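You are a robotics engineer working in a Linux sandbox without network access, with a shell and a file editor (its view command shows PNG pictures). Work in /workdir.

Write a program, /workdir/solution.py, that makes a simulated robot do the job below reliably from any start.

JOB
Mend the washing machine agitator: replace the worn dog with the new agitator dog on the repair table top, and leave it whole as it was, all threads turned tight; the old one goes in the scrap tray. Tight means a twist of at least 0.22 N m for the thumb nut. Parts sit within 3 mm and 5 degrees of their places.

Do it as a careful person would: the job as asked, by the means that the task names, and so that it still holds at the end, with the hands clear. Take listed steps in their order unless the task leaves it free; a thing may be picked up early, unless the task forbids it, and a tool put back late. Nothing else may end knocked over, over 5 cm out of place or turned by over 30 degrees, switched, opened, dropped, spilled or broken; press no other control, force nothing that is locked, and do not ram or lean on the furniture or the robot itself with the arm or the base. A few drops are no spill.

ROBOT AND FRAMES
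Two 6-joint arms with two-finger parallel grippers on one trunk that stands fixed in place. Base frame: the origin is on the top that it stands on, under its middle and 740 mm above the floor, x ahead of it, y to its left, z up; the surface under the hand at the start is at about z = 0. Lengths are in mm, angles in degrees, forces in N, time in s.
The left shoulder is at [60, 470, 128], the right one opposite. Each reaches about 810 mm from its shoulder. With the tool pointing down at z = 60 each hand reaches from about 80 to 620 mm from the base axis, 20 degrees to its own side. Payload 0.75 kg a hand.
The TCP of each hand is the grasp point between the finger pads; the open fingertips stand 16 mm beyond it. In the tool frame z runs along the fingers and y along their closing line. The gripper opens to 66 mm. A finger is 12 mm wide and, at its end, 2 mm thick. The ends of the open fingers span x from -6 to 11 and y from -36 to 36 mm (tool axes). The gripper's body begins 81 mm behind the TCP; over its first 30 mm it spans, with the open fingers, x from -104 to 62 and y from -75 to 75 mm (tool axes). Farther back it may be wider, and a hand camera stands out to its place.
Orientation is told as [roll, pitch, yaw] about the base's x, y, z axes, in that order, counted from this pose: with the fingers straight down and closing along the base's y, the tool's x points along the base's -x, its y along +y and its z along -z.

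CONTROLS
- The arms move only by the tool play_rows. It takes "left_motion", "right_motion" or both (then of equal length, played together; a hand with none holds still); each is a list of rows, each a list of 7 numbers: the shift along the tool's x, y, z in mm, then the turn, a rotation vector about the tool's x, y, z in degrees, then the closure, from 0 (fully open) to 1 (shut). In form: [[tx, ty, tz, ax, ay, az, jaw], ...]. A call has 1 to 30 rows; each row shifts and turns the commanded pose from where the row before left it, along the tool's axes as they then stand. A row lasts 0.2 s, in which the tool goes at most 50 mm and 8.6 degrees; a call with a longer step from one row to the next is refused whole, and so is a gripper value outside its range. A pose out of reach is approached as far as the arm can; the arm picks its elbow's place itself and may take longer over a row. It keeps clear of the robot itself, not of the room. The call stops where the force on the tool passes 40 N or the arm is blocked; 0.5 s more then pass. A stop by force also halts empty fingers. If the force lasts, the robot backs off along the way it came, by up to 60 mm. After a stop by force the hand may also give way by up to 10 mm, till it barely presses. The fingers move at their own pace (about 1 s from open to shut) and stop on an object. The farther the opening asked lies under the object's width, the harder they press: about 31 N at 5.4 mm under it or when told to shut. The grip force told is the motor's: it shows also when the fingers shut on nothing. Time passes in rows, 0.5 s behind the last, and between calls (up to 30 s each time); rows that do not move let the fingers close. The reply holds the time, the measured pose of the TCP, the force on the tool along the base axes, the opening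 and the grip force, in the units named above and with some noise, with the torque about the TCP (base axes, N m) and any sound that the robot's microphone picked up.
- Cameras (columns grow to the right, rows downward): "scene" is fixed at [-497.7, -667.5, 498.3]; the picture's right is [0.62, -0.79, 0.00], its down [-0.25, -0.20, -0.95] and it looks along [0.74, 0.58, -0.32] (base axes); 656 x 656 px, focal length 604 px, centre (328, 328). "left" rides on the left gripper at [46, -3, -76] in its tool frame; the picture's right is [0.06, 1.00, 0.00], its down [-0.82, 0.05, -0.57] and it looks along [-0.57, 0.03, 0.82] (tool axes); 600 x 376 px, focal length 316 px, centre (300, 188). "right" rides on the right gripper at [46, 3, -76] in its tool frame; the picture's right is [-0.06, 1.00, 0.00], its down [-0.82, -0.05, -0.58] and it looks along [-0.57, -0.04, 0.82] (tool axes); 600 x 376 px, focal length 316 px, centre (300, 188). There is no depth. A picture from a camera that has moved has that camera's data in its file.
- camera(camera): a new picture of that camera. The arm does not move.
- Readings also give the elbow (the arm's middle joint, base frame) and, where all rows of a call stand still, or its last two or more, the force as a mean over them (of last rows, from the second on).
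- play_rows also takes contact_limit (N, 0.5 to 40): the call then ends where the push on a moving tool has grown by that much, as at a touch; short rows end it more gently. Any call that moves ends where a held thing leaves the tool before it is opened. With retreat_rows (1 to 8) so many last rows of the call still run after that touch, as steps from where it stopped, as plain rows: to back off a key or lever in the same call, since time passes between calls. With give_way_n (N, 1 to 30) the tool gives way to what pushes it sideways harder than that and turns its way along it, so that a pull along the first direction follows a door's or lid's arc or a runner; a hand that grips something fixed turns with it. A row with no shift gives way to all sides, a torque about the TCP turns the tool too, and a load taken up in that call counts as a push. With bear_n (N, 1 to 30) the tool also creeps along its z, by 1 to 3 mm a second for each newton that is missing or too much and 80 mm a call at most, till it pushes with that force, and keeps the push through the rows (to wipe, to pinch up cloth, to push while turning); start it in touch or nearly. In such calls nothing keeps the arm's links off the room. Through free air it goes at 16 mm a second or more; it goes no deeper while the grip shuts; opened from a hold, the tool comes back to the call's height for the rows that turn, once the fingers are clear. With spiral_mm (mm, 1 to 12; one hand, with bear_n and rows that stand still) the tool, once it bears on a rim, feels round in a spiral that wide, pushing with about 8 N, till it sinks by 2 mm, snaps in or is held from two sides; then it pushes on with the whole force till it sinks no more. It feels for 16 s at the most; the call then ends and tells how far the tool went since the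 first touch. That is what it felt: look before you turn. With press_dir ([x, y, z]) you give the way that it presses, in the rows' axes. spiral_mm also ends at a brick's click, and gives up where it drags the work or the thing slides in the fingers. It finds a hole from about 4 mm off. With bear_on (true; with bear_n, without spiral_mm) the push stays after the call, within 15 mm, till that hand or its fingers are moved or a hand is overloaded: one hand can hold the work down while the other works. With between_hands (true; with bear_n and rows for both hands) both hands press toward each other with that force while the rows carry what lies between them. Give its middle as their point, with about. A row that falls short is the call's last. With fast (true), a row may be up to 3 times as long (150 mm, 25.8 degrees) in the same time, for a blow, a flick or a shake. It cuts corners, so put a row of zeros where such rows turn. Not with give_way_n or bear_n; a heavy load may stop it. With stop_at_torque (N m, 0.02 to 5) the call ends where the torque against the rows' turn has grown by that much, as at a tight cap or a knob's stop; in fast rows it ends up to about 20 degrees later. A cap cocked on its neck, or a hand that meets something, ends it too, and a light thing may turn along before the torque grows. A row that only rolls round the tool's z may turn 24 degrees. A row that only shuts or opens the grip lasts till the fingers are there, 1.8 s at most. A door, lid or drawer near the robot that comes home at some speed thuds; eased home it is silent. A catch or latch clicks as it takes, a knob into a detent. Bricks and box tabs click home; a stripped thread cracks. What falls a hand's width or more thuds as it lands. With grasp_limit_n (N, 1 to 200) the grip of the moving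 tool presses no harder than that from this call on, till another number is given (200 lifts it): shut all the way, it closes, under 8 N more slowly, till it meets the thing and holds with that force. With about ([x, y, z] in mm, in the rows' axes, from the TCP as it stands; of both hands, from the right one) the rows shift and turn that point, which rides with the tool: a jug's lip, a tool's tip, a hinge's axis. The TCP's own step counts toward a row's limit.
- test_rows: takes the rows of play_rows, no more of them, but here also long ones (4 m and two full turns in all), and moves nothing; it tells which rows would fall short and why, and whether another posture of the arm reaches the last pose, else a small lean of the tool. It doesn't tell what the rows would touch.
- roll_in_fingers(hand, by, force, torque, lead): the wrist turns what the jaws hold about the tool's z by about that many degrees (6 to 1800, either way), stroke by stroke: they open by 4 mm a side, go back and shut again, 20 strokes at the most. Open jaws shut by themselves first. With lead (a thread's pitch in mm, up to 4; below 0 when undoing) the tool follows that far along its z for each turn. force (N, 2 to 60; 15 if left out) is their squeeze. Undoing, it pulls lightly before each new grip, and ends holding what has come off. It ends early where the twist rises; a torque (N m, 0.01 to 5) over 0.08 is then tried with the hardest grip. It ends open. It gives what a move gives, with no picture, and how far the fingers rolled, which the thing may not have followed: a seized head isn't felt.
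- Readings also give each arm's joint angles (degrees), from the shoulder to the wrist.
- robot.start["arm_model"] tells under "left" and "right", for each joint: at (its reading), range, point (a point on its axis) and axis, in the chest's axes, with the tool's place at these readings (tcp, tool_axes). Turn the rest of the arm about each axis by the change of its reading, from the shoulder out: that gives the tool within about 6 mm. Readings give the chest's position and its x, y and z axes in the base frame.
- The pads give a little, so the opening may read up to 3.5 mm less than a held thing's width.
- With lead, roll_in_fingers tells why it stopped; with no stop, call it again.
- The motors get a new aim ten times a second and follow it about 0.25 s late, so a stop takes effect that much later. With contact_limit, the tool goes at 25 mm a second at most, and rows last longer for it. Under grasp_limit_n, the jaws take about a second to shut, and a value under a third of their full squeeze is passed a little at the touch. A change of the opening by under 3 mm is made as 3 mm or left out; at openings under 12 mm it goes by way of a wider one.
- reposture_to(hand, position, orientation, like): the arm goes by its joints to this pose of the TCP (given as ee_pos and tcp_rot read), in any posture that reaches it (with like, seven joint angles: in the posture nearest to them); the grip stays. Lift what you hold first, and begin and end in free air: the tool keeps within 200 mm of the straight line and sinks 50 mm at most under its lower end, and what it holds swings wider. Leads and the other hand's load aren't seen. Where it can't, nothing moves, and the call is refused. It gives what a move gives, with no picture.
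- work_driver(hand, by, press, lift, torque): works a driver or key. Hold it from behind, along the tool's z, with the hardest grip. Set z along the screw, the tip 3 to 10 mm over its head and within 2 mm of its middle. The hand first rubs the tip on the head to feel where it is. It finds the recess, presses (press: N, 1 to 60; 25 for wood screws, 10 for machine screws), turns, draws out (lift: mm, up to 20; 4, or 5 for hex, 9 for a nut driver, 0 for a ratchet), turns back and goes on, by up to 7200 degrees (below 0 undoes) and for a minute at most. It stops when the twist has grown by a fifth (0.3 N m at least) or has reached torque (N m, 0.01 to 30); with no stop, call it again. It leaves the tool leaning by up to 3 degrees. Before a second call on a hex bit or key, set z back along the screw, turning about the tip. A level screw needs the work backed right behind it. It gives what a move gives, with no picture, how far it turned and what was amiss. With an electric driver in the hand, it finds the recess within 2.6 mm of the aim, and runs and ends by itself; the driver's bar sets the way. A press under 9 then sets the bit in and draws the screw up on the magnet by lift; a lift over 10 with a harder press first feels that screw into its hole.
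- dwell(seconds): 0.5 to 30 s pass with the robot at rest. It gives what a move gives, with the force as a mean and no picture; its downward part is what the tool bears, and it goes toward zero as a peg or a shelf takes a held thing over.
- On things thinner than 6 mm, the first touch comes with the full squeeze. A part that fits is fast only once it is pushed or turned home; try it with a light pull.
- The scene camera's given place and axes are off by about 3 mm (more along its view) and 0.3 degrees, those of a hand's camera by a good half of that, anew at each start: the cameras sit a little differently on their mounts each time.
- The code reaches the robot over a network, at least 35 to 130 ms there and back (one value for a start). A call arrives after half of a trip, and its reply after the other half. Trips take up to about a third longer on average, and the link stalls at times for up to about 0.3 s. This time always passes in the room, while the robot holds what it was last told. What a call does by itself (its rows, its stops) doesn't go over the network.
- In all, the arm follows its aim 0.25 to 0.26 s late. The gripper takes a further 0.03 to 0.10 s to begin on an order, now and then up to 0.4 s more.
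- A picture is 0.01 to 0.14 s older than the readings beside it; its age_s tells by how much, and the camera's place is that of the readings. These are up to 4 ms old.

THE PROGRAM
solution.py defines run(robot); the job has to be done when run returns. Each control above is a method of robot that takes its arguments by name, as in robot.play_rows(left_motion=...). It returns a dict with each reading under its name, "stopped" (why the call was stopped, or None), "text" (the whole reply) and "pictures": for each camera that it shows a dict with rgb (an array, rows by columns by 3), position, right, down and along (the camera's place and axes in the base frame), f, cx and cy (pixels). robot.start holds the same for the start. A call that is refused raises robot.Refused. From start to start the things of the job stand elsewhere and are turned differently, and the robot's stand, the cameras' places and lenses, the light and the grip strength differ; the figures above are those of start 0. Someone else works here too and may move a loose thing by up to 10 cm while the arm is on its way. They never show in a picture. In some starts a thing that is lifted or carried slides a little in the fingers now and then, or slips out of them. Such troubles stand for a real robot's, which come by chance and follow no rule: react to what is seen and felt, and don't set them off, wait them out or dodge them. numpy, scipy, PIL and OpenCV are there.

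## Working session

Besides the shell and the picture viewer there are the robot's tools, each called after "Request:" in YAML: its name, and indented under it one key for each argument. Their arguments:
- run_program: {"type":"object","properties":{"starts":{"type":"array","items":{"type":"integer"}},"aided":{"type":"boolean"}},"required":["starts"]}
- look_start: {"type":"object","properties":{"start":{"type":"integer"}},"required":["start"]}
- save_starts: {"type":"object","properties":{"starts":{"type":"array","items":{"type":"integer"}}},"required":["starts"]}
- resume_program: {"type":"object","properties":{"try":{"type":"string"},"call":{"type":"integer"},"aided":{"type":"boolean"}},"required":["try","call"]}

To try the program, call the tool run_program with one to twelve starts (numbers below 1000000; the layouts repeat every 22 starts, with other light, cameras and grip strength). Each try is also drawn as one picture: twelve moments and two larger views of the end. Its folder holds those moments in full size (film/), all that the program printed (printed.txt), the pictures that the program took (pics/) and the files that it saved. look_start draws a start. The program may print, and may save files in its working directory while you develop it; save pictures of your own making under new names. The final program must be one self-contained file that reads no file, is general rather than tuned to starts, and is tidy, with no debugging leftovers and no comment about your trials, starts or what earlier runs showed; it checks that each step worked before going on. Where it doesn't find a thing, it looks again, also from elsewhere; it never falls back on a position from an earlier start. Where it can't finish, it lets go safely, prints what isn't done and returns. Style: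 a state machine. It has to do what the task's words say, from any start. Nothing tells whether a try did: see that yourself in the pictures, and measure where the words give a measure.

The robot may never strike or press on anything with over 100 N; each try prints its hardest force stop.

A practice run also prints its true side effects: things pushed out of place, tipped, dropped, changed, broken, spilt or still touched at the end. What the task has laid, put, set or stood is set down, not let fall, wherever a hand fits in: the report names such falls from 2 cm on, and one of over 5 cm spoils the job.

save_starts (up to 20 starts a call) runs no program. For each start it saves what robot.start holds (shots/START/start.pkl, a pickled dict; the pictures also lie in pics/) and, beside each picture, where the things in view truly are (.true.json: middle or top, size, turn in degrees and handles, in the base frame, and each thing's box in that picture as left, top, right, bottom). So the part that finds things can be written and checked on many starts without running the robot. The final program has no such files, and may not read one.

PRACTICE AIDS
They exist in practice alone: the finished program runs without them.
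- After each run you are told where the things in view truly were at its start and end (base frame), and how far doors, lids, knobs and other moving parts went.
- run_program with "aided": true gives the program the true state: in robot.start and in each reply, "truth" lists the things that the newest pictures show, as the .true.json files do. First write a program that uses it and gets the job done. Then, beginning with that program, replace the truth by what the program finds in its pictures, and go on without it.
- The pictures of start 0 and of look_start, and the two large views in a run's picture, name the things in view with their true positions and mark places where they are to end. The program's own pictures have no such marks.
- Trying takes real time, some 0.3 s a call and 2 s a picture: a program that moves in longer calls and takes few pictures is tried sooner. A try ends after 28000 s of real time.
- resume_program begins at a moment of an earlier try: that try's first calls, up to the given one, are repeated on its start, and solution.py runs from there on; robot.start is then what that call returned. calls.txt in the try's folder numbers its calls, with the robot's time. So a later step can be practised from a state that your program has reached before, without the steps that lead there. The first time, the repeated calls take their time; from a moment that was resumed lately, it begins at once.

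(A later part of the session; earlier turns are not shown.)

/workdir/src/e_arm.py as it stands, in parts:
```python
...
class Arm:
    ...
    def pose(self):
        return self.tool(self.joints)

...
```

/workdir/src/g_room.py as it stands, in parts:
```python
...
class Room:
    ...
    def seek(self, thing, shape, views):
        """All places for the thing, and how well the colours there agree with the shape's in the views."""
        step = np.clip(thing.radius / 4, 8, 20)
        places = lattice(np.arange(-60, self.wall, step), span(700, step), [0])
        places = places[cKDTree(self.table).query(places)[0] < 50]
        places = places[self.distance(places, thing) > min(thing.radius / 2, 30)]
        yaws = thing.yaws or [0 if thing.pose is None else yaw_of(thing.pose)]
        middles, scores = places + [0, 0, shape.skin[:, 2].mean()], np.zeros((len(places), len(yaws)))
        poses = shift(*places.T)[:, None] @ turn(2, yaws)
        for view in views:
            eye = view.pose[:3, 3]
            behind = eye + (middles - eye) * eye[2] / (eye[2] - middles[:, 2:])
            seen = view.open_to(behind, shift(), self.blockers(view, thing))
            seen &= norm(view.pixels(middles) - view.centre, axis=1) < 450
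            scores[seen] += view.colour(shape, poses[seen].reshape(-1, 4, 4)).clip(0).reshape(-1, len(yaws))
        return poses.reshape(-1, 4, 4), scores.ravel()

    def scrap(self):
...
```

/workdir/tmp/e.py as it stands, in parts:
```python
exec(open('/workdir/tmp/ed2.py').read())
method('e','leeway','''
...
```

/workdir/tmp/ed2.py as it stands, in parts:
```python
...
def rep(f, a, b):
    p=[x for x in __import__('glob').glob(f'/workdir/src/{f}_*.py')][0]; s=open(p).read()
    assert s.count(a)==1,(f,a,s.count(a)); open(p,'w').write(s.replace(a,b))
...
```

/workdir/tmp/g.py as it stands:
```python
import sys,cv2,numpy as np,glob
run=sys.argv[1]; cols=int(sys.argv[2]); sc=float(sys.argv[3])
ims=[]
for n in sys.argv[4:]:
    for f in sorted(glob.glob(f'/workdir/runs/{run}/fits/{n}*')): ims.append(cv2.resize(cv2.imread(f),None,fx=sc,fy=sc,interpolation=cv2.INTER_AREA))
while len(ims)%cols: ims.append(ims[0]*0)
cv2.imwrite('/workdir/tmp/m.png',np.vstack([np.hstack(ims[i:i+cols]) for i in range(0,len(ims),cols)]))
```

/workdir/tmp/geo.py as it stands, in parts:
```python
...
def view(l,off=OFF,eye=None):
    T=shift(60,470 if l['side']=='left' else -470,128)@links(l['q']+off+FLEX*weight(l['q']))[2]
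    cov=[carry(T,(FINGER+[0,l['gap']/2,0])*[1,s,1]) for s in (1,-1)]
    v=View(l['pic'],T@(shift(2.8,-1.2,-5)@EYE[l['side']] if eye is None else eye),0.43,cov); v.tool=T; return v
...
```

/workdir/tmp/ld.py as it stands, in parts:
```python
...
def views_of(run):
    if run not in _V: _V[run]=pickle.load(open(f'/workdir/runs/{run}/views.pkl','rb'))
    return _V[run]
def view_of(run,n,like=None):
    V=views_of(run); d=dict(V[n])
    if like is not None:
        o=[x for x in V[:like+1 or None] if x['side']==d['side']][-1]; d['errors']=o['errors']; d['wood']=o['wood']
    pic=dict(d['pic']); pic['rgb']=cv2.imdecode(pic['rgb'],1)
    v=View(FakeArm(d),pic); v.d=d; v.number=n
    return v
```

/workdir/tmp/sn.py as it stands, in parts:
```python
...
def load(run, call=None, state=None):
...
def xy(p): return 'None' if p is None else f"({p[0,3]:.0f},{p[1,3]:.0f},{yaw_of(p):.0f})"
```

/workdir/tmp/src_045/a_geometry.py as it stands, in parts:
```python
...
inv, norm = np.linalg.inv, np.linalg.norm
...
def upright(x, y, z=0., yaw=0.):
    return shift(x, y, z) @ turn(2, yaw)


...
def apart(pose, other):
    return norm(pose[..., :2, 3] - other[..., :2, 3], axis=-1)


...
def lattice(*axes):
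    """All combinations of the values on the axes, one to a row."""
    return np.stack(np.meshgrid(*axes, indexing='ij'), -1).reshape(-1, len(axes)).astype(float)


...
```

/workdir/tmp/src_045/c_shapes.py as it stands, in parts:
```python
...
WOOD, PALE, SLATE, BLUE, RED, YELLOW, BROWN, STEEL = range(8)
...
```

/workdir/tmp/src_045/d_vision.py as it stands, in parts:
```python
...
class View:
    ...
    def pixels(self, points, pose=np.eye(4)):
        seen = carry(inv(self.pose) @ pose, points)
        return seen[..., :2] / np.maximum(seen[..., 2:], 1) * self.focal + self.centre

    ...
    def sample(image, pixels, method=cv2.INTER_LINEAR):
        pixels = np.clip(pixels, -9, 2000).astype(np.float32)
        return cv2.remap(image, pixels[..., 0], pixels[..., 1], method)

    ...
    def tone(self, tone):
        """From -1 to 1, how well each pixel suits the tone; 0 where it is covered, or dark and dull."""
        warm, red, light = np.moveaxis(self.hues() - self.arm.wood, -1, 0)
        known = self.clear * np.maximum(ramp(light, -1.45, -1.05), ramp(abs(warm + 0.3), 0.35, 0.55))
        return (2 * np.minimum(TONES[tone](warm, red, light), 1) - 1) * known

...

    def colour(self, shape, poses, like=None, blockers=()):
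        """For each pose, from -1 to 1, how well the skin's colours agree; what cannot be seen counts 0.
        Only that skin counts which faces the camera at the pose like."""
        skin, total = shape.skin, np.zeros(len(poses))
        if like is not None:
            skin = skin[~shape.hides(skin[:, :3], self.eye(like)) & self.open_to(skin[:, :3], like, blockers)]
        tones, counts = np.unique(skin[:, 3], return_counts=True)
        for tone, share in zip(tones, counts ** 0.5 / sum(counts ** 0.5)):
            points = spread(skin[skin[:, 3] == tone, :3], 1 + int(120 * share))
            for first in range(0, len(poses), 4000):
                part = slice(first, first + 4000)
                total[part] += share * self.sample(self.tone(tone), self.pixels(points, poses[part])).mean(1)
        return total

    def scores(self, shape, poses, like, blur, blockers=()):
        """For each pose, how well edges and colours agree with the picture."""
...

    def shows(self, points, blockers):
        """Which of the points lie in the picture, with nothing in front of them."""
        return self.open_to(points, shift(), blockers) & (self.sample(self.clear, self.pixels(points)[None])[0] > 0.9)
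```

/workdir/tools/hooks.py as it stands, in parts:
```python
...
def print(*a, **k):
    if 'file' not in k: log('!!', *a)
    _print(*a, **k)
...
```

```bash
cd /workdir; cat tmp/ed2.py tmp/l.sh tmp/sn.py tmp/ld.py tmp/s3.py; ls runs/052_start6 | head -30; tmp/l.sh 052_start6 'DROP' 0 60 | cut -c1-170 | tail -70
```

```text
import re
def rep(f, a, b):
    p=[x for x in __import__('glob').glob(f'/workdir/src/{f}_*.py')][0]; s=open(p).read()
    assert s.count(a)==1,(f,a,s.count(a)); open(p,'w').write(s.replace(a,b))
def method(f, name, text):
    p=[x for x in __import__('glob').glob(f'/workdir/src/{f}_*.py')][0]; s=open(p).read()
    m=re.search(rf'\n    def {name}\(.*?(?=\n\n    def |\n\n    @|\n\n\n|\n*\Z)',s,re.S); assert m,name
    open(p,'w').write(s[:m.start()]+('\n'+text.strip('\n') if text else '')+s[m.end()+(0 if text else 1):])
#!/bin/bash
# l.sh run pattern before after [filter]
grep -v "${5:-zzzz}" /workdir/runs/$1/out.txt | grep -m1 -B$3 -A$4 -- "$2" | sed -E 's/ t[0-9]+ r[0-9]+\]/]/; s/ +/ /g; s/,0\.0\)/)/g; s/all\[[0-9.]*\]//' | cut -c1-170
exec(open('/workdir/tmp/ld.py').read())
import time
def load(run, call=None, state=None):
    fs=sorted(glob.glob(f'/workdir/runs/{run}/snap_{call if call is not None else "*"}_{state or "*"}.pkl'),key=lambda f:int(f.split('snap_')[1].split('_')[0]))
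    d=pickle.load(open(fs[0],'rb')); R=Room(); T={t.name:t for t in (R.cup,R.nut,R.retainer,R.sleeve,R.worn_dog,R.new_dog,R.agitator,R.tray,R.leaflet)}
    arms=[]
    for v in d['arms']:
        a=Arm.__new__(Arm); a.shunned=[]; vars(a).update(v); a.load=T.get(v['load']); arms.append(a)
    for n,v in d['things'].items():
        for k in ('pose','seat'):
            if k in v: setattr(T[n],k,v[k])
    R.agitator.parts[:]=[T[n] for n in d['parts']]; R.clutter=d['clutter']
    if 'wall' in d: R.wall,R.table=d['wall'],d['table']
    else: R.note_table([view_of(run,n,14+8) for n in range(12)])
    return R,arms,d
def xy(p): return 'None' if p is None else f"({p[0,3]:.0f},{p[1,3]:.0f},{yaw_of(p):.0f})"
exec(open('/workdir/tools/dev.py').read())
class FakeArm(Arm):
    def __init__(s, d):
        s.side=d['side']; s.sign=1 if s.side=='left' else -1; s.shoulder=shift(60,470*s.sign,128)
        s.errors=d['errors']; s.mount=d['mount']; s.wood=d['wood']; s.gap=d['gap']; s.load=None; s.hold=d['hold']
_V={}
def views_of(run):
    if run not in _V: _V[run]=pickle.load(open(f'/workdir/runs/{run}/views.pkl','rb'))
    return _V[run]
def view_of(run,n,like=None):
    V=views_of(run); d=dict(V[n])
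    if like is not None:
        o=[x for x in V[:like+1 or None] if x['side']==d['side']][-1]; d['errors']=o['errors']; d['wood']=o['wood']
    pic=dict(d['pic']); pic['rgb']=cv2.imdecode(pic['rgb'],1)
    v=View(FakeArm(d),pic); v.d=d; v.number=n
    return v
exec(open('/workdir/tmp/sn.py').read())
import sys
rng=np.random.default_rng(1); ok=0; n=0
for run in ('045_start112','045_start113','045_start116','045_start118','045_start120'):
    R,arms,d=load(run,None,'SLEEVE_ON'); S=R.sleeve; berth=S.pose; row=[]
    for yaw in range(0,360,45):
        for k in range(30):
            t=rng.uniform(0,.6); p=(1-t)*berth[:2,3]+t*R.agitator.pose[:2,3]+rng.normal(0,40,2)
            if R.distance(np.array([[*p,40.]]),S)[0]>62: break
        S.pose=upright(*p,0,yaw)@S.flanks[0]; t0=time.time()
        try:
            m=R.plan(arms,S,*R.righting(arms,S)); row.append(f"{yaw}:({p[0]:.0f},{p[1]:.0f}){m.arm.side[0]}{m.effort:.0f}{'L' if lies(m.goal) else 'U'}"); ok+=1
        except Blocked: row.append(f'{yaw}:({p[0]:.0f},{p[1]:.0f})--')
        n+=1
    print(run,' '.join(row),round(time.time()-t0,1))
print(ok,n)
calls.txt
film
film.png
fits
out.txt
pics
printed.txt
snap_0_CALIBRATE.pkl
snap_129_NUT_OFF.pkl
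snap_245_RETAINER_OFF.pkl
snap_272_RETAINER_OFF.pkl
snap_302_SLEEVE_OFF.pkl
snap_47_SURVEY.pkl
snap_56_CUP_OFF.pkl
snap_97_SLIDE_OUT.pkl
solution.py
views.pkl
[265] DROP way retainer (188.1,183.4,196.4|0.5,0.3) 7 12
[266] >> heard: thud
[267] !! While trying to take off the retainer: the retainer has left the fingers.
[267] recover 
[268] grip 12.0 -> 12.0 (202.2,233.1,137.5|-59.9,0.5)
[269] grip 66.0 -> 65.7 (202.2,233.3,137.4|-59.9,0.5)
[270] grip 66.0 -> 65.9 (257.5,-468.7,359.6|0.1,0.4)
[270] locate retainer
[271] fly left (185.6,263.7,201.9|-60.0) -> miss [ 1.66 -1.72 0.12] q [-57. -22. 117. -3. 86. 4.]
[272] sight retainer (202.2,232.9,0.0|0.1) 34.5 1.0 -> True (176.9,223.2,-1.5|0.1) T(174,220,0|-82,0) #52 e0.87 c0.75 
[272] stand_up retainer
[272] STATE RETAINER_OFF cpu 57 mem 389
[272] take_off retainer
[272] approach retainer 
[273] grip 51.0 -> 50.7 (186.8,262.0,202.1|-59.9,0.2)
[274] fly left (176.9,225.6,58.7|90.1,15.0) -> miss [-2.01 0.34 1.01] q [ -57. -14. 141. -15. 42. -138.]
[275] sight retainer (176.9,223.2,-1.5|0.1) 14.0 1.0 -> True (175.9,222.0,-0.2|0.1) T(174,220,0|-82,0) #53 e0.82 c0.80 
[276] settle (175.9,224.4,52.9|90.1,15.0) 1.5 3.0 -> [-0.06 0.26 -0.12 -0.21 -0.15 -0.09]
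[280] lower (175.9,224.4,24.9|90.1,15.0) 7.0 -> 1.0 at (175.7,223.7,25.9|89.6,15.2) F 2.1
[281] sight retainer (175.9,222.0,-0.2|0.1) 14.0 0.0 -> True (175.8,222.0,0.0|0.1) T(174,220,0|-82,0) #54 e0.85 c0.80 all[0.85, 0.85]
[281] settle (175.8,224.3,25.2|90.1,15.0) 0.7 -> [-0.04 -0.64 0.71 -0.18 -0.07 -0.54]
[282] grip 0.0 -> 38.8 (175.6,224.2,25.5|89.9,15.2)
[282] lift left
[284] pull 25.0 -> True F -5.3 (176.2,225.3,31.2|89.8,14.9)
[287] behold retainer change [ 0.59 0.16 -0.24 -0.26 0.33 -0. ] hold [-3.98 0.16 24.86] (175.7,221.9,35.0|0.1,0.5) T(174,220,34|-82,0) #55 e0.92 c0.69 
[287] set_down left (190.0,300.0,0.0|-120.0)
[288] fly left (192.1,298.7,60.1|-29.9,14.7) -> miss [-0.14 0.49 0.81] q [-46. -8. 134. -8. 68. -13.]
[289] behold retainer change [-0.04 -0.02 0.05 0.16 -0.08 0. ] hold [-4.02 0.14 24.91] (189.9,300.4,35.7|-119.8,0.3) T(187,298,35|158,1) #56 e0.90 c0.73 
[298] lower (192.1,298.7,10.1|-30.0,14.8) 3.0 -> 14.8 at (192.7,298.4,24.9|-29.8,14.5) F 14.4
[298] release left
[300] grip 51.0 -> 50.7 (192.7,298.2,25.0|-29.8,14.5)
[302] sight retainer (190.7,299.6,-0.2|-119.9) 14.0 1.0 -> True (191.1,299.6,-0.5|-119.9) T(188,298,0|158,0) #57 e0.87 c0.79 
[302] STATE SLEEVE_OFF cpu 59 mem 389
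[302] take_off sleeve
[302] approach sleeve 
[303] grip 66.0 -> 65.7 (192.3,298.3,59.1|-29.7,14.4)
[305] fly left (228.6,70.7,321.0|-60.0) -> miss [-3.48 -1.7 -0.26] q [-66. 21. 42. -3. 118. -5.]
[306] sight agitator (228.6,70.7,0.6|0.0) 14.0 1.0 -> True (229.2,70.6,1.0|0.0) T(228,69,0|-86,0) #58 e0.67 c0.45 
[310] settle (229.2,70.6,188.0|-60.0) 1.5 3.0 -> [ 2.39 -1.36 0.17 -0.45 -0.11 -0.12]
[315] lower (229.2,70.6,160.0|-60.0) 7.0 -> 1.8 at (228.3,68.9,161.8|-60.1,0.4) F 2.3
[316] sight agitator (229.2,70.6,1.0|0.0) 14.0 0.0 -> True (228.3,70.7,1.2|0.0) T(228,69,0|-86,0) #59 e0.76 c0.45 all[0.76, 0.76]
[321] settle (228.3,70.7,160.2|-60.0) 0.7 -> [-0.14 0.8 2.15 0.27 -0.04 0.04]
[322] grip 0.0 -> 47.1 (227.6,71.2,162.5|-59.9,0.2)
[322] lift left
[325] pull 25.0 -> True F -4.3 (227.9,70.7,169.9|-59.9,0.3)
[328] behold sleeve change [ 0.47 0.28 0.09 -0.09 -0.17 -0. ] hold [ -0.67 0.28 101.32] (227.9,71.1,222.8|0.4,0.4) T(227,69,221|-86,0) #60 e0.80 c0.51 
[328] set_down left (290.0,450.0,0.0|60.0)
[329] DROP way sleeve (186.0,171.0,249.6|0.4,0.3) 6 17
[331] !! While trying to take off the sleeve: the sleeve has left the fingers.
[331] recover 
[332] grip 12.0 -> 12.0 (254.3,225.6,301.2|-44.9,0.3)
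[333] grip 66.0 -> 65.7 (253.7,226.0,301.0|-44.9,0.4)
[334] grip 66.0 -> 65.9 (257.5,-468.7,359.6|0.1,0.4)
[334] locate sleeve
[335] fly left (237.4,240.9,211.6|-40.0) -> miss [1.87 0.6 1.45] q [-50. -13. 107. -3. 87. -9.]
[336] sight sleeve (254.6,225.1,0.0|15.1) 43.0 1.0 -> False (254.6,225.1,0.0|15.1) T(147,244,-39|52,111) #61 e0.41 c0.14 all[0.21, 0.28, 0.34, 0.28, 0.41, 0.3, 0.28, 0.22
[337] fly left (514.3,189.7,262.2|-40.0,15.0) -> miss [1.23 2.25 1.66] q [-29. 28. 43. -6. 94. 12.]
[338] sight sleeve (591.0,124.0,0.0|15.1) 43.0 1.0 -> False (254.6,225.1,0.0|15.1) T(147,244,-39|52,111) #62 e0.29 c0.99 all[0.2, 0.22, 0.26, 0.25, 0.22, 0.27, 0.3, 0.24,
[339] fly left (534.2,123.0,202.7|180.0,30.0) -> miss [ 0.82 -0.55 -1.33] q [-41. 32. 53. 17. 74. 138.]
[340] sight sleeve (591.0,124.0,0.0|15.1) 43.0 1.0 -> False (254.6,225.1,0.0|15.1) T(147,244,-39|52,111) #63 e0.39 c-0.01 all[0.21, 0.15, 0.17, 0.34, 0.24, 0.19, 0.39, 0.
[342] fly left (260.0,470.0,360.0|-0.0) -> miss [1.16 0.45 2.06] q [ 2. -24. 87. -3. 118. 3.]
```

```bash
cd /workdir; cat tools/dev.py | head -20; cat > tmp/k1.py <<'E'
exec(open('/workdir/tmp/sn.py').read())
run='052_start6'
R,arms,d=load(run,302); S=R.sleeve; R.agitator.parts.remove(S); S.pose=upright(254,225)
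print(R.wall, R.table.min(0), R.table.max(0))
V=views_of(run); print(len(V))
vs=[]
for n in range(61,min(len(V),70)):
    vs.append(view_of(run,n))
    for sub in (vs[-1:],vs):
        p,s=R.seek(S,S.shape,sub); i=s.argmax(); near=apart(p,upright(147,244))<40
        print(n,len(sub),xy(p[i]),round(s[i],2),'near truth',round(s[near].max(),2), end=' | ')
    print()
E
python3 tmp/k1.py; python3 tmp/g.py 052_start6 2 0.5 61 62 63 65
```

```text
import glob, pickle, json, os
for _f in sorted(glob.glob('/workdir/src/[a-z]_*.py')): exec(compile(open(_f).read(), _f, 'exec'))
np.set_printoptions(precision=2, suppress=True, linewidth=170)
def write(path, im): cv2.imwrite(path, np.ascontiguousarray(im[..., ::-1]))
def grid(ims, cols):
    ims = list(ims); h = max(i.shape[0] for i in ims); w = max(i.shape[1] for i in ims)
    ims = [np.pad(i, ((0, h-i.shape[0]), (0, w-i.shape[1]), (0, 0))) for i in ims]
    while len(ims) % cols: ims.append(ims[0]*0)
    return np.vstack([np.hstack(ims[i:i+cols]) for i in range(0, len(ims), cols)])
def dots(rgb, items, sc=3, box=None, text='', gamma=1., size=14):
    im = cv2.resize((255*(rgb/255.)**gamma).astype('uint8'), None, fx=sc, fy=sc, interpolation=cv2.INTER_CUBIC)
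    for uv, col in items:
        for p in uv:
            if np.abs(p).max() < 3000: cv2.circle(im, tuple(int(v) for v in np.round(((p+0.5)*sc-0.5)*16)), size, col, -1, cv2.LINE_AA, 4)
    if box is not None:
        b = np.clip(np.array(box)*sc, 0, None).astype(int); im = im[b[1]:b[3], b[0]:b[2]]
    if rgb.shape[0] == 376: im = im[::-1, ::-1]
    im = np.ascontiguousarray(im); cv2.putText(im, text, (4, 16), 0, 0.5, (255, 0, 255), 1)
    return im
def oldlog(run):
630.0 [ -60. -700.    0.] [640. 700.   0.]
135
61 1 (591,140,-0) 0.48 near truth 0.0 | 61 1 (591,140,-0) 0.48 near truth 0.0 | 
62 1 (452,-186,-0) 0.06 near truth 0.0 | 62 2 (591,140,-0) 0.48 near truth 0.0 | 
63 1 (312,186,-0) 0.03 near truth 0.0 | 63 3 (591,140,-0) 0.48 near truth 0.0 | 
64 1 (591,-78,-0) 0.27 near truth 0.0 | 64 4 (591,140,-0) 0.48 near truth 0.0 | 
65 1 (591,-78,-0) 0.22 near truth 0.0 | 65 5 (591,124,-0) 0.58 near truth 0.0 | 
66 1 (467,-186,-0) 0.41 near truth 0.0 | 66 6 (591,124,-0) 0.58 near truth 0.0 | 
67 1 (591,16,-0) 0.37 near truth 0.0 | 67 7 (591,-78,-0) 0.69 near truth 0.0 | 
68 1 (452,-155,-0) 0.18 near truth 0.0 | 68 8 (591,-78,-0) 0.69 near truth 0.0 | 
69 1 (591,140,-0) 0.54 near truth 0.0 | 69 9 (591,140,-0) 1.1 near truth 0.0 | Traceback (most recent call last):
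  File "/workdir/tmp/g.py", line 7, in <module>
    cv2.imwrite('/workdir/tmp/m.png',np.vstack([np.hstack(ims[i:i+cols]) for i in range(0,len(ims),cols)]))
                                     ~~~~~~~~~^^^^^^^^^^^^^^^^^^^^^^^^^^^^^^^^^^^^^^^^^^^^^^^^^^^^^^^^^^^^
    return _nx.concatenate(arrs, 0, dtype=dtype, casting=casting)
           ~~~~~~~~~~~~~~~^^^^^^^^^^^^^^^^^^^^^^^^^^^^^^^^^^^^^^^
ValueError: need at least one array to concatenate
```

View /workdir/tmp/m.png

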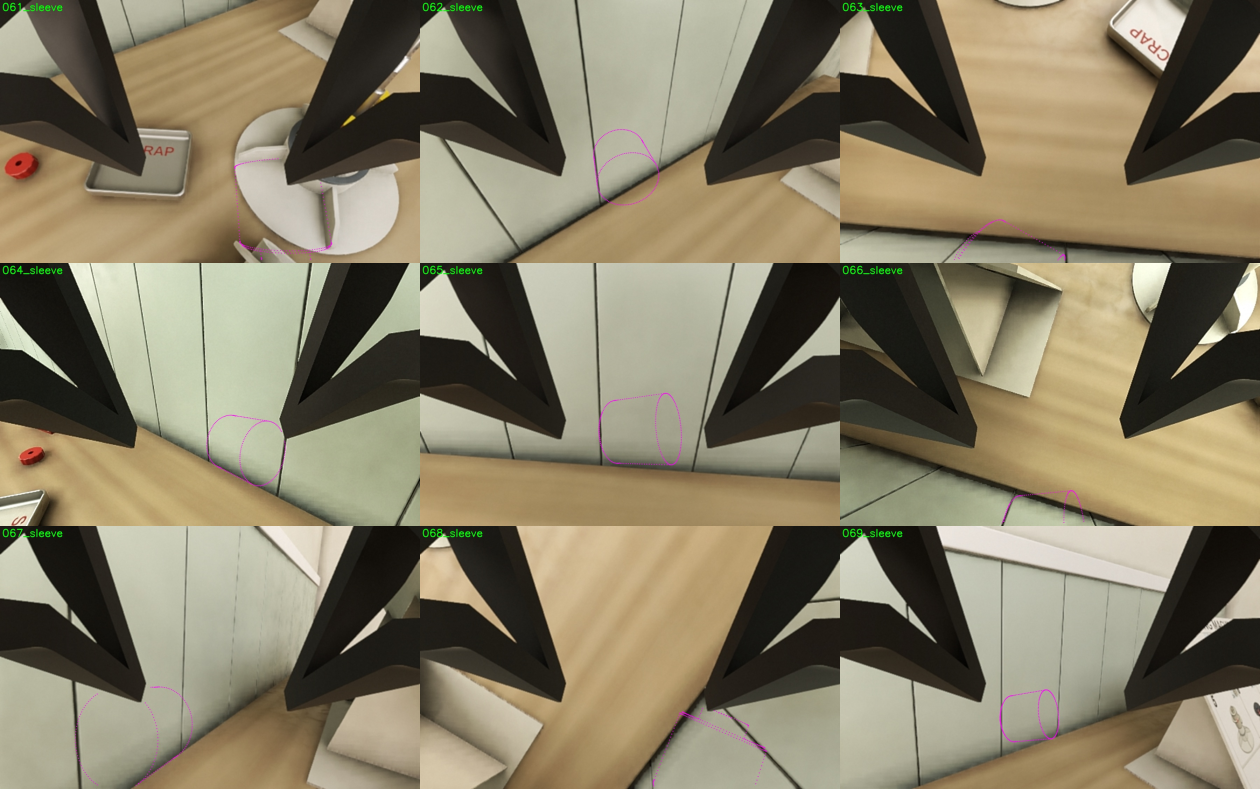

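```bash
cd /workdir; cat > tmp/k2.py <<'E'
exec(open('/workdir/tmp/sn.py').read())
run='052_start6'
for n in (62,63,65,69):
    v=view_of(run,n); xs=np.arange(540,700,5.); y=v.pose[1,3]
    ys=np.arange(-300,400,20.); P=lattice(xs,ys,[0]); t=v.sample(v.tone(WOOD),v.pixels(P)[None])[0].reshape(len(xs),-1); ok=v.shows(P,()).reshape(len(xs),-1)
    print(n,[ (int(x),round(float(t[i][ok[i]].mean()),1)) for i,x in enumerate(xs) if ok[i].any()][4:26])
E
python3 tmp/k2.py
```

```text
62 [(560, 1.0), (565, 1.0), (570, 1.0), (575, 1.0), (580, 1.0), (585, 1.0), (590, 1.0), (595, 1.0), (600, 1.0), (605, 1.0), (610, 1.0), (615, 1.0), (620, 1.0), (625, 1.0), (630, 1.0), (635, 1.0), (640, 1.0), (645, 1.0), (650, 0.5), (655, -0.9), (660, -1.0), (665, -1.0)]
63 [(560, 1.0), (565, 1.0), (570, 1.0), (575, 1.0), (580, 1.0), (585, 1.0), (590, 1.0), (595, 1.0), (600, 1.0), (605, 1.0), (610, 1.0), (615, 1.0), (620, 1.0), (625, 1.0), (630, 1.0), (635, 1.0), (640, 1.0), (645, 1.0), (650, 0.6), (655, -0.1), (660, -0.8), (665, -0.9)]
65 [(575, 1.0), (580, 1.0), (585, 1.0), (590, 1.0), (595, 1.0), (600, 1.0), (605, 1.0), (610, 1.0), (615, 1.0), (620, 1.0), (625, 1.0), (630, 1.0), (635, 1.0), (640, 1.0), (645, 0.9), (650, 0.1), (655, -0.8), (660, -1.0), (665, -0.9), (670, -0.9), (675, -0.9), (680, -0.9)]
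69 [(560, 1.0), (565, 1.0), (570, 1.0), (575, 1.0), (580, 1.0), (585, 1.0), (590, 1.0), (595, 1.0), (600, 1.0), (605, 1.0), (610, 1.0), (615, 1.0), (620, 1.0), (625, 1.0), (630, 1.0), (635, 1.0), (640, 1.0), (645, 0.7), (650, -0.3), (655, -0.9), (660, -0.9), (665, -0.9)]
```

```bash
cd /workdir; cat > tmp/e1.py <<'E'
exec(open('/workdir/tmp/ed2.py').read())
rep('g','''            seen &= norm(view.pixels(middles) - view.centre, axis=1) < 450
''','''            seen &= norm(view.pixels(middles) - view.centre, axis=1) < 450
            if isinstance(thing, Part):  # it is told only against the table
                seen &= cKDTree(self.table).query(behind)[0] < 30
''')
E
python3 tmp/e1.py; sed -i 's/range(61,min(len(V),70))/range(61,min(len(V),76))/' tmp/k1.py; python3 tmp/k1.py
```

```text
630.0 [ -60. -700.    0.] [640. 700.   0.]
135
61 1 (576,108,-0) 0.24 near truth 0.0 | 61 1 (576,108,-0) 0.24 near truth 0.0 | 
62 1 (452,-186,-0) 0.06 near truth 0.0 | 62 2 (576,108,-0) 0.24 near truth 0.0 | 
63 1 (312,186,-0) 0.03 near truth 0.0 | 63 3 (576,108,-0) 0.24 near truth 0.0 | 
64 1 (591,-78,-0) 0.27 near truth 0.0 | 64 4 (591,-78,-0) 0.31 near truth 0.0 | 
65 1 (591,-78,-0) 0.22 near truth 0.0 | 65 5 (591,-78,-0) 0.53 near truth 0.0 | 
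66 1 (467,-186,-0) 0.41 near truth 0.0 | 66 6 (591,-78,-0) 0.53 near truth 0.0 | 
67 1 (591,16,-0) 0.37 near truth 0.0 | 67 7 (591,-78,-0) 0.69 near truth 0.0 | 
68 1 (452,-155,-0) 0.18 near truth 0.0 | 68 8 (591,-78,-0) 0.69 near truth 0.0 | 
69 1 (576,140,-0) 0.41 near truth 0.0 | 69 9 (591,-78,-0) 0.69 near truth 0.0 | 
70 1 (576,-31,-0) 0.38 near truth 0.0 | 70 10 (576,62,-0) 0.85 near truth 0.0 | 
71 1 (312,326,-0) 0.28 near truth 0.0 | 71 11 (576,62,-0) 0.85 near truth 0.0 | 
72 1 (591,-124,-0) 0.08 near truth 0.0 | 72 12 (576,62,-0) 0.85 near truth 0.0 | 
73 1 (452,-170,-0) 0.09 near truth 0.0 | 73 13 (576,62,-0) 0.85 near truth 0.0 | 
74 1 (591,-140,-0) 0.49 near truth 0.0 | 74 14 (576,62,-0) 0.85 near truth 0.0 | 
75 1 (-44,78,-0) 0.3 near truth 0.0 | 75 15 (576,62,-0) 0.85 near truth 0.0 | 
```

```bash
cd /workdir; cat > tmp/e1.py <<'E'
exec(open('/workdir/tmp/ed2.py').read())
rep('g','''            if isinstance(thing, Part):  # it is told only against the table
                seen &= cKDTree(self.table).query(behind)[0] < 30
''','')
rep('g','''            scores[seen] += view.colour(shape, poses[seen].reshape(-1, 4, 4)).clip(0).reshape(-1, len(yaws))
''','''            mask = view.backed(self.table) if isinstance(thing, Part) else 1  # the wall is as pale as some parts
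            scores[seen] += view.colour(shape, poses[seen].reshape(-1, 4, 4), mask=mask).clip(0).reshape(-1, len(yaws))
''')
rep('d','def colour(self, shape, poses, like=None, blockers=()):','def colour(self, shape, poses, like=None, blockers=(), mask=1):')
rep('d','self.sample(self.tone(tone), self.pixels(points, poses[part])).mean(1)','self.sample(self.tone(tone) * mask, self.pixels(points, poses[part])).mean(1)')
rep('d','''    def shows(self, points, blockers):''','''    def backed(self, table):
        """Which pixels have the table behind them."""
        rows, columns = np.indices(self.clear.shape)
        rays = np.dstack([(np.dstack([columns, rows]) - self.centre) / self.focal, 0 * rows + 1]) @ self.pose[:3, :3].T
        ends = self.pose[:3, 3] - rays * self.pose[2, 3] / np.minimum(rays[..., 2:], -1e-6)
        return ((ends > table.min(0) - 10) & (ends < table.max(0) + 10)).all(-1)

    def shows(self, points, blockers):''')
E
python3 tmp/e1.py; python3 tmp/k1.py
```

```text
630.0 [ -60. -700.    0.] [640. 700.   0.]
135
61 1 (172,202,-0) 0.18 near truth 0.0 | 61 1 (172,202,-0) 0.18 near truth 0.0 | 
62 1 (452,-186,-0) 0.06 near truth 0.0 | 62 2 (172,202,-0) 0.18 near truth 0.0 | 
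63 1 (312,186,-0) 0.03 near truth 0.0 | 63 3 (172,202,-0) 0.18 near truth 0.0 | 
64 1 (-60,-698,-0) 0.0 near truth 0.0 | 64 4 (172,202,-0) 0.18 near truth 0.0 | 
65 1 (-60,-698,-0) 0.0 near truth 0.0 | 65 5 (172,202,-0) 0.18 near truth 0.0 | 
66 1 (467,-186,-0) 0.41 near truth 0.0 | 66 6 (467,-186,-0) 0.47 near truth 0.0 | 
67 1 (436,-140,-0) 0.16 near truth 0.0 | 67 7 (467,-186,-0) 0.47 near truth 0.0 | 
68 1 (452,-155,-0) 0.18 near truth 0.0 | 68 8 (452,-170,-0) 0.55 near truth 0.0 | 
69 1 (390,-108,-0) 0.11 near truth 0.0 | 69 9 (452,-170,-0) 0.55 near truth 0.0 | 
70 1 (-60,-698,-0) 0.0 near truth 0.0 | 70 10 (452,-170,-0) 0.55 near truth 0.0 | 
71 1 (312,326,-0) 0.28 near truth 0.0 | 71 11 (452,-155,-0) 0.69 near truth 0.0 | 
72 1 (420,-186,-0) 0.01 near truth 0.0 | 72 12 (452,-155,-0) 0.69 near truth 0.0 | 
73 1 (452,-170,-0) 0.09 near truth 0.0 | 73 13 (452,-155,-0) 0.76 near truth 0.0 | 
74 1 (498,620,-0) 0.01 near truth 0.0 | 74 14 (452,-155,-0) 0.76 near truth 0.0 | 
75 1 (358,-604,-0) 0.16 near truth 0.0 | 75 15 (452,-155,-0) 0.76 near truth 0.0 | 
```

```bash
cd /workdir; for s in 2 5 8 16 0 1 3 4 10; do echo "== $s"; ls runs/052_start$s | grep snap | tr '\n' ' ' | sed 's/snap_//g; s/.pkl//g'; echo; grep -E 'DROP|!!|stand_up' runs/052_start$s/out.txt | sed -E 's/ t[0-9]+ r[0-9]+\]/]/; s/ +/ /g' | cut -c1-150 | head -9; done
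```

```text
== 2
0_CALIBRATE 122_NUT_OFF 222_RETAINER_OFF 255_SLEEVE_OFF 353_DOG_OUT 353_SLEEVE_OFF 46_SURVEY 54_CUP_OFF 90_SLIDE_OUT 
[289] DROP tip sleeve
[322] !! While trying to take off the sleeve: the sleeve meets something above the table.
[351] stand_up agitator
[353] stand_up sleeve
== 5
0_CALIBRATE 124_NUT_OFF 232_RETAINER_OFF 268_SLEEVE_OFF 46_SURVEY 55_CUP_OFF 90_SLIDE_OUT 
[300] DROP tip sleeve
[338] !! While trying to take off the sleeve: the sleeve is not where it was.
[345] stand_up sleeve
[347] !! While trying to take off the sleeve: there is no clear way for the right arm.
[351] stand_up agitator
[357] stand_up sleeve
[358] !! While trying to take off the sleeve: there is no clear way for the right arm.
[362] stand_up agitator
[368] stand_up sleeve
== 8
0_CALIBRATE 125_NUT_OFF 233_RETAINER_OFF 274_SLEEVE_OFF 46_SURVEY 55_CUP_OFF 90_SLIDE_OUT 
[312] DROP tip sleeve
[353] !! While trying to take off the sleeve: the sleeve was tipped by the hook.
[358] stand_up sleeve
[359] !! While trying to take off the sleeve: there is no clear way for the left arm.
[363] stand_up agitator
[365] stand_up sleeve
[366] !! While trying to take off the sleeve: there is no clear way for the left arm.
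[370] stand_up agitator
[372] stand_up sleeve
== 16
0_CALIBRATE 123_NUT_OFF 230_RETAINER_OFF 266_SLEEVE_OFF 329_DOG_OUT 329_SLEEVE_OFF 49_SURVEY 56_CUP_OFF 90_SLIDE_OUT 
[300] DROP tip sleeve
[324] !! While trying to take off the sleeve: the sleeve has left the fingers.
[329] stand_up sleeve
== 0
0_CALIBRATE 124_NUT_OFF 235_RETAINER_OFF 270_SLEEVE_OFF 46_SURVEY 55_CUP_OFF 91_SLIDE_OUT 
[289] DROP way sleeve (191.0,-259.5,248.6|-0.6,0.4) 7 16
[291] !! While trying to take off the sleeve: the sleeve has left the fingers.
[296] stand_up sleeve
[296] !! While trying to take off the sleeve: no hand can bring the sleeve to its place.
[300] stand_up agitator
[302] stand_up sleeve
[302] !! While trying to take off the sleeve: no hand can bring the sleeve to its place.
[306] stand_up agitator
[308] stand_up sleeve
== 1
0_CALIBRATE 122_SLIDE_OUT 154_NUT_OFF 255_RETAINER_OFF 291_SLEEVE_OFF 321_SLEEVE_OFF 356_DOG_OUT 50_SURVEY 59_CUP_OFF 88_CUP_OFF 
[79] DROP way cup (469.6,417.8,101.8|131.0,5.3) 22 29
[81] !! While trying to take off the cup: the cup has left the fingers.
[88] stand_up cup
[312] DROP way sleeve (345.5,249.2,195.5|26.3,0.6) 10 15
[314] !! While trying to take off the sleeve: the sleeve has left the fingers.
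[321] stand_up sleeve
== 3
0_CALIBRATE 129_NUT_OFF 224_NUT_OFF 258_RETAINER_OFF 293_SLEEVE_OFF 319_DOG_OUT 319_SLEEVE_OFF 46_SURVEY 55_CUP_OFF 91_SLIDE_OUT 
[217] DROP way nut (285.6,226.3,211.1|-73.5,1.0) 5 15
[219] !! While trying to unscrew the nut: the nut has left the fingers.
[224] stand_up nut
[312] DROP way sleeve (384.8,351.5,253.3|60.0,0.1) 10 18
[314] !! While trying to take off the sleeve: the sleeve has left the fingers.
[319] stand_up sleeve
== 4
0_CALIBRATE 120_SLIDE_OUT 154_NUT_OFF 263_RETAINER_OFF 298_SLEEVE_OFF 323_SLEEVE_OFF 332_DOG_OUT 332_SLEEVE_OFF 46_SURVEY 55_CUP_OFF 87_CUP_OFF 
[75] DROP way cup (281.5,-100.8,162.4|-36.0,1.2) 11 15
[77] !! While trying to take off the cup: the cup has left the fingers.
[87] stand_up cup
[316] DROP way sleeve (234.6,-234.4,228.7|0.2,0.4) 2 15
[318] !! While trying to take off the sleeve: the sleeve has left the fingers.
[323] stand_up sleeve
[326] !! While trying to take off the sleeve: the sleeve is not where it was.
[332] stand_up sleeve
== 10
0_CALIBRATE 104_NUT_OFF 208_RETAINER_OFF 46_SURVEY 53_CUP_OFF 90_SLIDE_OUT 
[228] DROP way retainer (303.4,247.0,240.8|15.2,0.8) 8 19
[230] !! While trying to take off the retainer: the retainer has left the fingers.
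[267] !! While trying to take off the retainer: the retainer cannot be found.
[271] stand_up agitator
[306] !! While trying to take off the retainer: the retainer cannot be found.
[310] stand_up agitator
[345] !! While trying to take off the retainer: the retainer cannot be found.
[349] stand_up agitator
[384] !! While trying to take off the retainer: the retainer cannot be found.
```

```bash
cd /workdir; for s in 2 16 5 8; do echo "== $s"; tmp/l.sh 052_start$s 'DROP tip' 0 26 'settle\|approach\|release\|lift\|pull\|fly' | sed -E 's/all\[.*//' | head -14; done
```

```text
== 2
[289] DROP tip sleeve
[290] grip 66.0 -> 65.9 (260.3,470.1,358.8|-0.2,0.1)
[295] sight sleeve (416.7,-199.8,-0.5|-0.1) 14.0 1.0 -> True (414.2,-197.9,-3.0|-0.1) T(419,-193,0|-91,0) #59 e0.78 c0.27 
[304] lower (406.7,-193.5,90.8|-30.1,75.0) 7.0 -> 4.9 at (406.2,-194.2,95.7|-30.3,75.2) F 2.4
[305] sight sleeve (414.2,-197.9,-3.0|-0.1) 14.0 0.0 -> True (413.9,-197.8,-3.2|-0.1) T(419,-193,0|-91,0) #60 e0.70 c0.36 
[309] grip 0.0 -> 47.4 (405.9,-193.5,91.8|-30.2,75.2)
[315] behold sleeve change [-0.42 0.06 -0.01 -0.04 -0.24 0.01] hold [89.09 0.06 32.99] (412.3,-197.9,30.6|-0.0,0.2) T(418,-194,34|-91,0) #61 e0.68 c0.33 
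[315] set_down left (377.0,95.2,67.0|60.0,73.0)
[319] behold sleeve change [ 0.23 0.12 -0.44 -0.22 0.3 0.03] hold [89.32 0.18 32.55] (376.3,97.0,99.9|59.9,73.1) T(402,141,13|-29,107) #62 e0.70 c0.41 
[322] lower (419.7,177.6,31.3|69.8,43.7) 3.0 -> 30.6 at (421.0,177.1,61.9|68.9,44.1) F 6.9
[322] !! While trying to take off the sleeve: the sleeve meets something above the table.
[322] recover 
[323] set_down left (415.0,-200.0,0.0|-0.0)
[327] behold sleeve change [ 0.34 -0.12 1.42 0.13 -0.65 -0.02] hold [89.66 0.05 33.98] (417.3,-198.9,34.8|-0.2,0.6) T(423,-194,37|-94,1) #63 e0.67 c0.40 
== 16
[300] DROP tip sleeve
[301] grip 66.0 -> 65.5 (413.6,324.4,133.2|-0.1,1.6)
[304] sight sleeve (414.5,324.2,0.1|59.9) 14.0 1.0 -> True (415.0,324.8,0.7|59.9) T(417,317,0|-9,0) #60 e0.85 c0.26 
[310] lower (410.6,317.2,94.5|59.9,75.0) 7.0 -> 2.1 at (411.5,317.0,96.6|59.6,74.9) F 1.3
[311] sight sleeve (415.0,324.8,0.7|59.9) 14.0 0.0 -> True (415.1,325.2,0.4|59.9) T(417,317,0|-9,0) #61 e0.68 c0.21 
[317] grip 0.0 -> 46.9 (411.0,317.4,95.8|59.4,74.7)
[323] behold sleeve change [-0.17 -0.2 0.21 0.71 -0.52 -0.1 ] hold [89.5 -0.2 33.87] (415.5,323.8,33.4|57.9,0.6) T(417,315,32|-10,1) #62 e0.69 c0.25 
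[323] set_down left (422.0,354.8,67.0|-60.0,73.0)
[324] >> stopped in row 4 (left hand): the held thing left the tool; the commanded pose is now the measured one
[324] !! While trying to take off the sleeve: the sleeve has left the fingers.
[324] recover 
[325] grip 12.0 -> 12.0 (412.5,316.4,160.3|58.0,73.6)
[326] grip 66.0 -> 65.4 (412.5,316.4,160.3|57.9,73.6)
[327] grip 66.0 -> 66.0 (260.4,-469.8,361.3|-0.2,0.6)
== 5
[300] DROP tip sleeve
[301] grip 66.0 -> 66.0 (439.7,-250.2,133.8|30.0,0.1)
[304] sight sleeve (439.4,-250.5,0.9|-60.0) 14.0 1.0 -> True (440.1,-249.7,1.3|-60.0) T(442,-248,0|-117,0) #59 e0.82 c0.99 
[310] lower (434.4,-246.4,100.4|150.0,47.0) 7.0 -> 1.7 at (434.2,-245.9,102.1|150.1,46.8) F 1.6
[311] sight sleeve (440.1,-249.7,1.3|-60.0) 14.0 0.0 -> True (439.9,-249.7,0.9|-60.0) T(442,-248,0|-117,0) #60 e0.82 c0.85 
[314] grip 0.0 -> 47.2 (434.1,-245.6,100.0|150.4,46.6)
[320] behold sleeve change [-0.72 -1.08 -0.53 0.31 0.73 0.01] hold [-67.89 -1.08 72.69] (439.6,-247.8,33.0|-59.2,0.3) T(442,-247,32|-117,0) #61 e0.81 c0.75 
[320] set_down right (467.0,84.8,67.0|-60.0,73.0)
[323] behold sleeve change [ 0. 0. 0. -0. 0. -0.] hold [-67.89 -1.08 72.69] (467.1,85.5,99.0|-60.5,73.2) T(492,47,-12|-161,107) #62 e0.66 c-0.16 
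[334] lower (512.3,-0.3,27.3|110.7,66.5) 3.0 -> 14.4 at (513.9,0.9,41.7|110.2,67.2) F 7.0
[336] grip 66.0 -> 66.0 (513.8,0.6,41.8|110.0,67.1)
[338] sight sleeve (468.9,85.8,67.3|-60.2,72.5) 14.0 1.0 -> False (468.9,85.8,67.3|-60.2,72.5) T(528,66,-33|-157,109) #63 e0.26 c0.30 
[338] !! While trying to take off the sleeve: the sleeve is not where it was.
[338] recover 
== 8
[312] DROP tip sleeve
[313] grip 66.0 -> 65.8 (262.6,598.8,133.8|59.9,0.5)
[316] sight sleeve (262.3,599.7,0.1|120.0) 14.0 1.0 -> True (264.5,599.0,-0.0|120.0) T(253,599,0|14,0) #59 e0.87 c0.26 
[323] lower (268.9,591.5,93.8|120.0,75.0) 7.0 -> 1.2 at (268.3,591.9,95.0|119.6,74.6) F 3.4
[324] sight sleeve (264.5,599.0,-0.0|120.0) 14.0 0.0 -> True (264.7,598.5,-0.9|120.0) T(253,599,0|14,0) #60 e0.81 c-0.16 
[330] grip 0.0 -> 45.8 (269.0,591.6,94.8|119.5,74.8)
[336] behold sleeve change [-1.13 0.17 0.6 -0.12 -0.39 0.02] hold [89.1 0.17 33.59] (263.0,598.2,34.0|119.2,0.8) T(252,599,33|14,1) #61 e0.80 c-0.08 
[336] set_down left (242.0,624.8,67.0|-60.0,73.0)
[340] behold sleeve change [ 0.07 0.05 -0.2 0.04 0.02 -0.01] hold [89.17 0.22 33.39] (240.3,625.3,101.3|-59.5,72.9) T(253,585,-1|-144,106) #62 e0.71 c0.40 
[349] lower (288.5,544.0,32.5|-60.0,32.4) 3.0 -> 13.2 at (288.0,544.8,45.7|-59.6,32.8) F 15.6
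[351] grip 66.0 -> 65.8 (288.0,544.7,45.7|-59.7,32.8)
[353] sight sleeve (241.0,625.1,65.9|-59.7,72.6) 14.0 1.0 -> True (234.6,631.8,68.6|-61.9,71.0) T(245,591,-33|-147,109) #63 e0.81 c0.28 
[353] !! While trying to take off the sleeve: the sleeve was tipped by the hook.
[353] recover 
```

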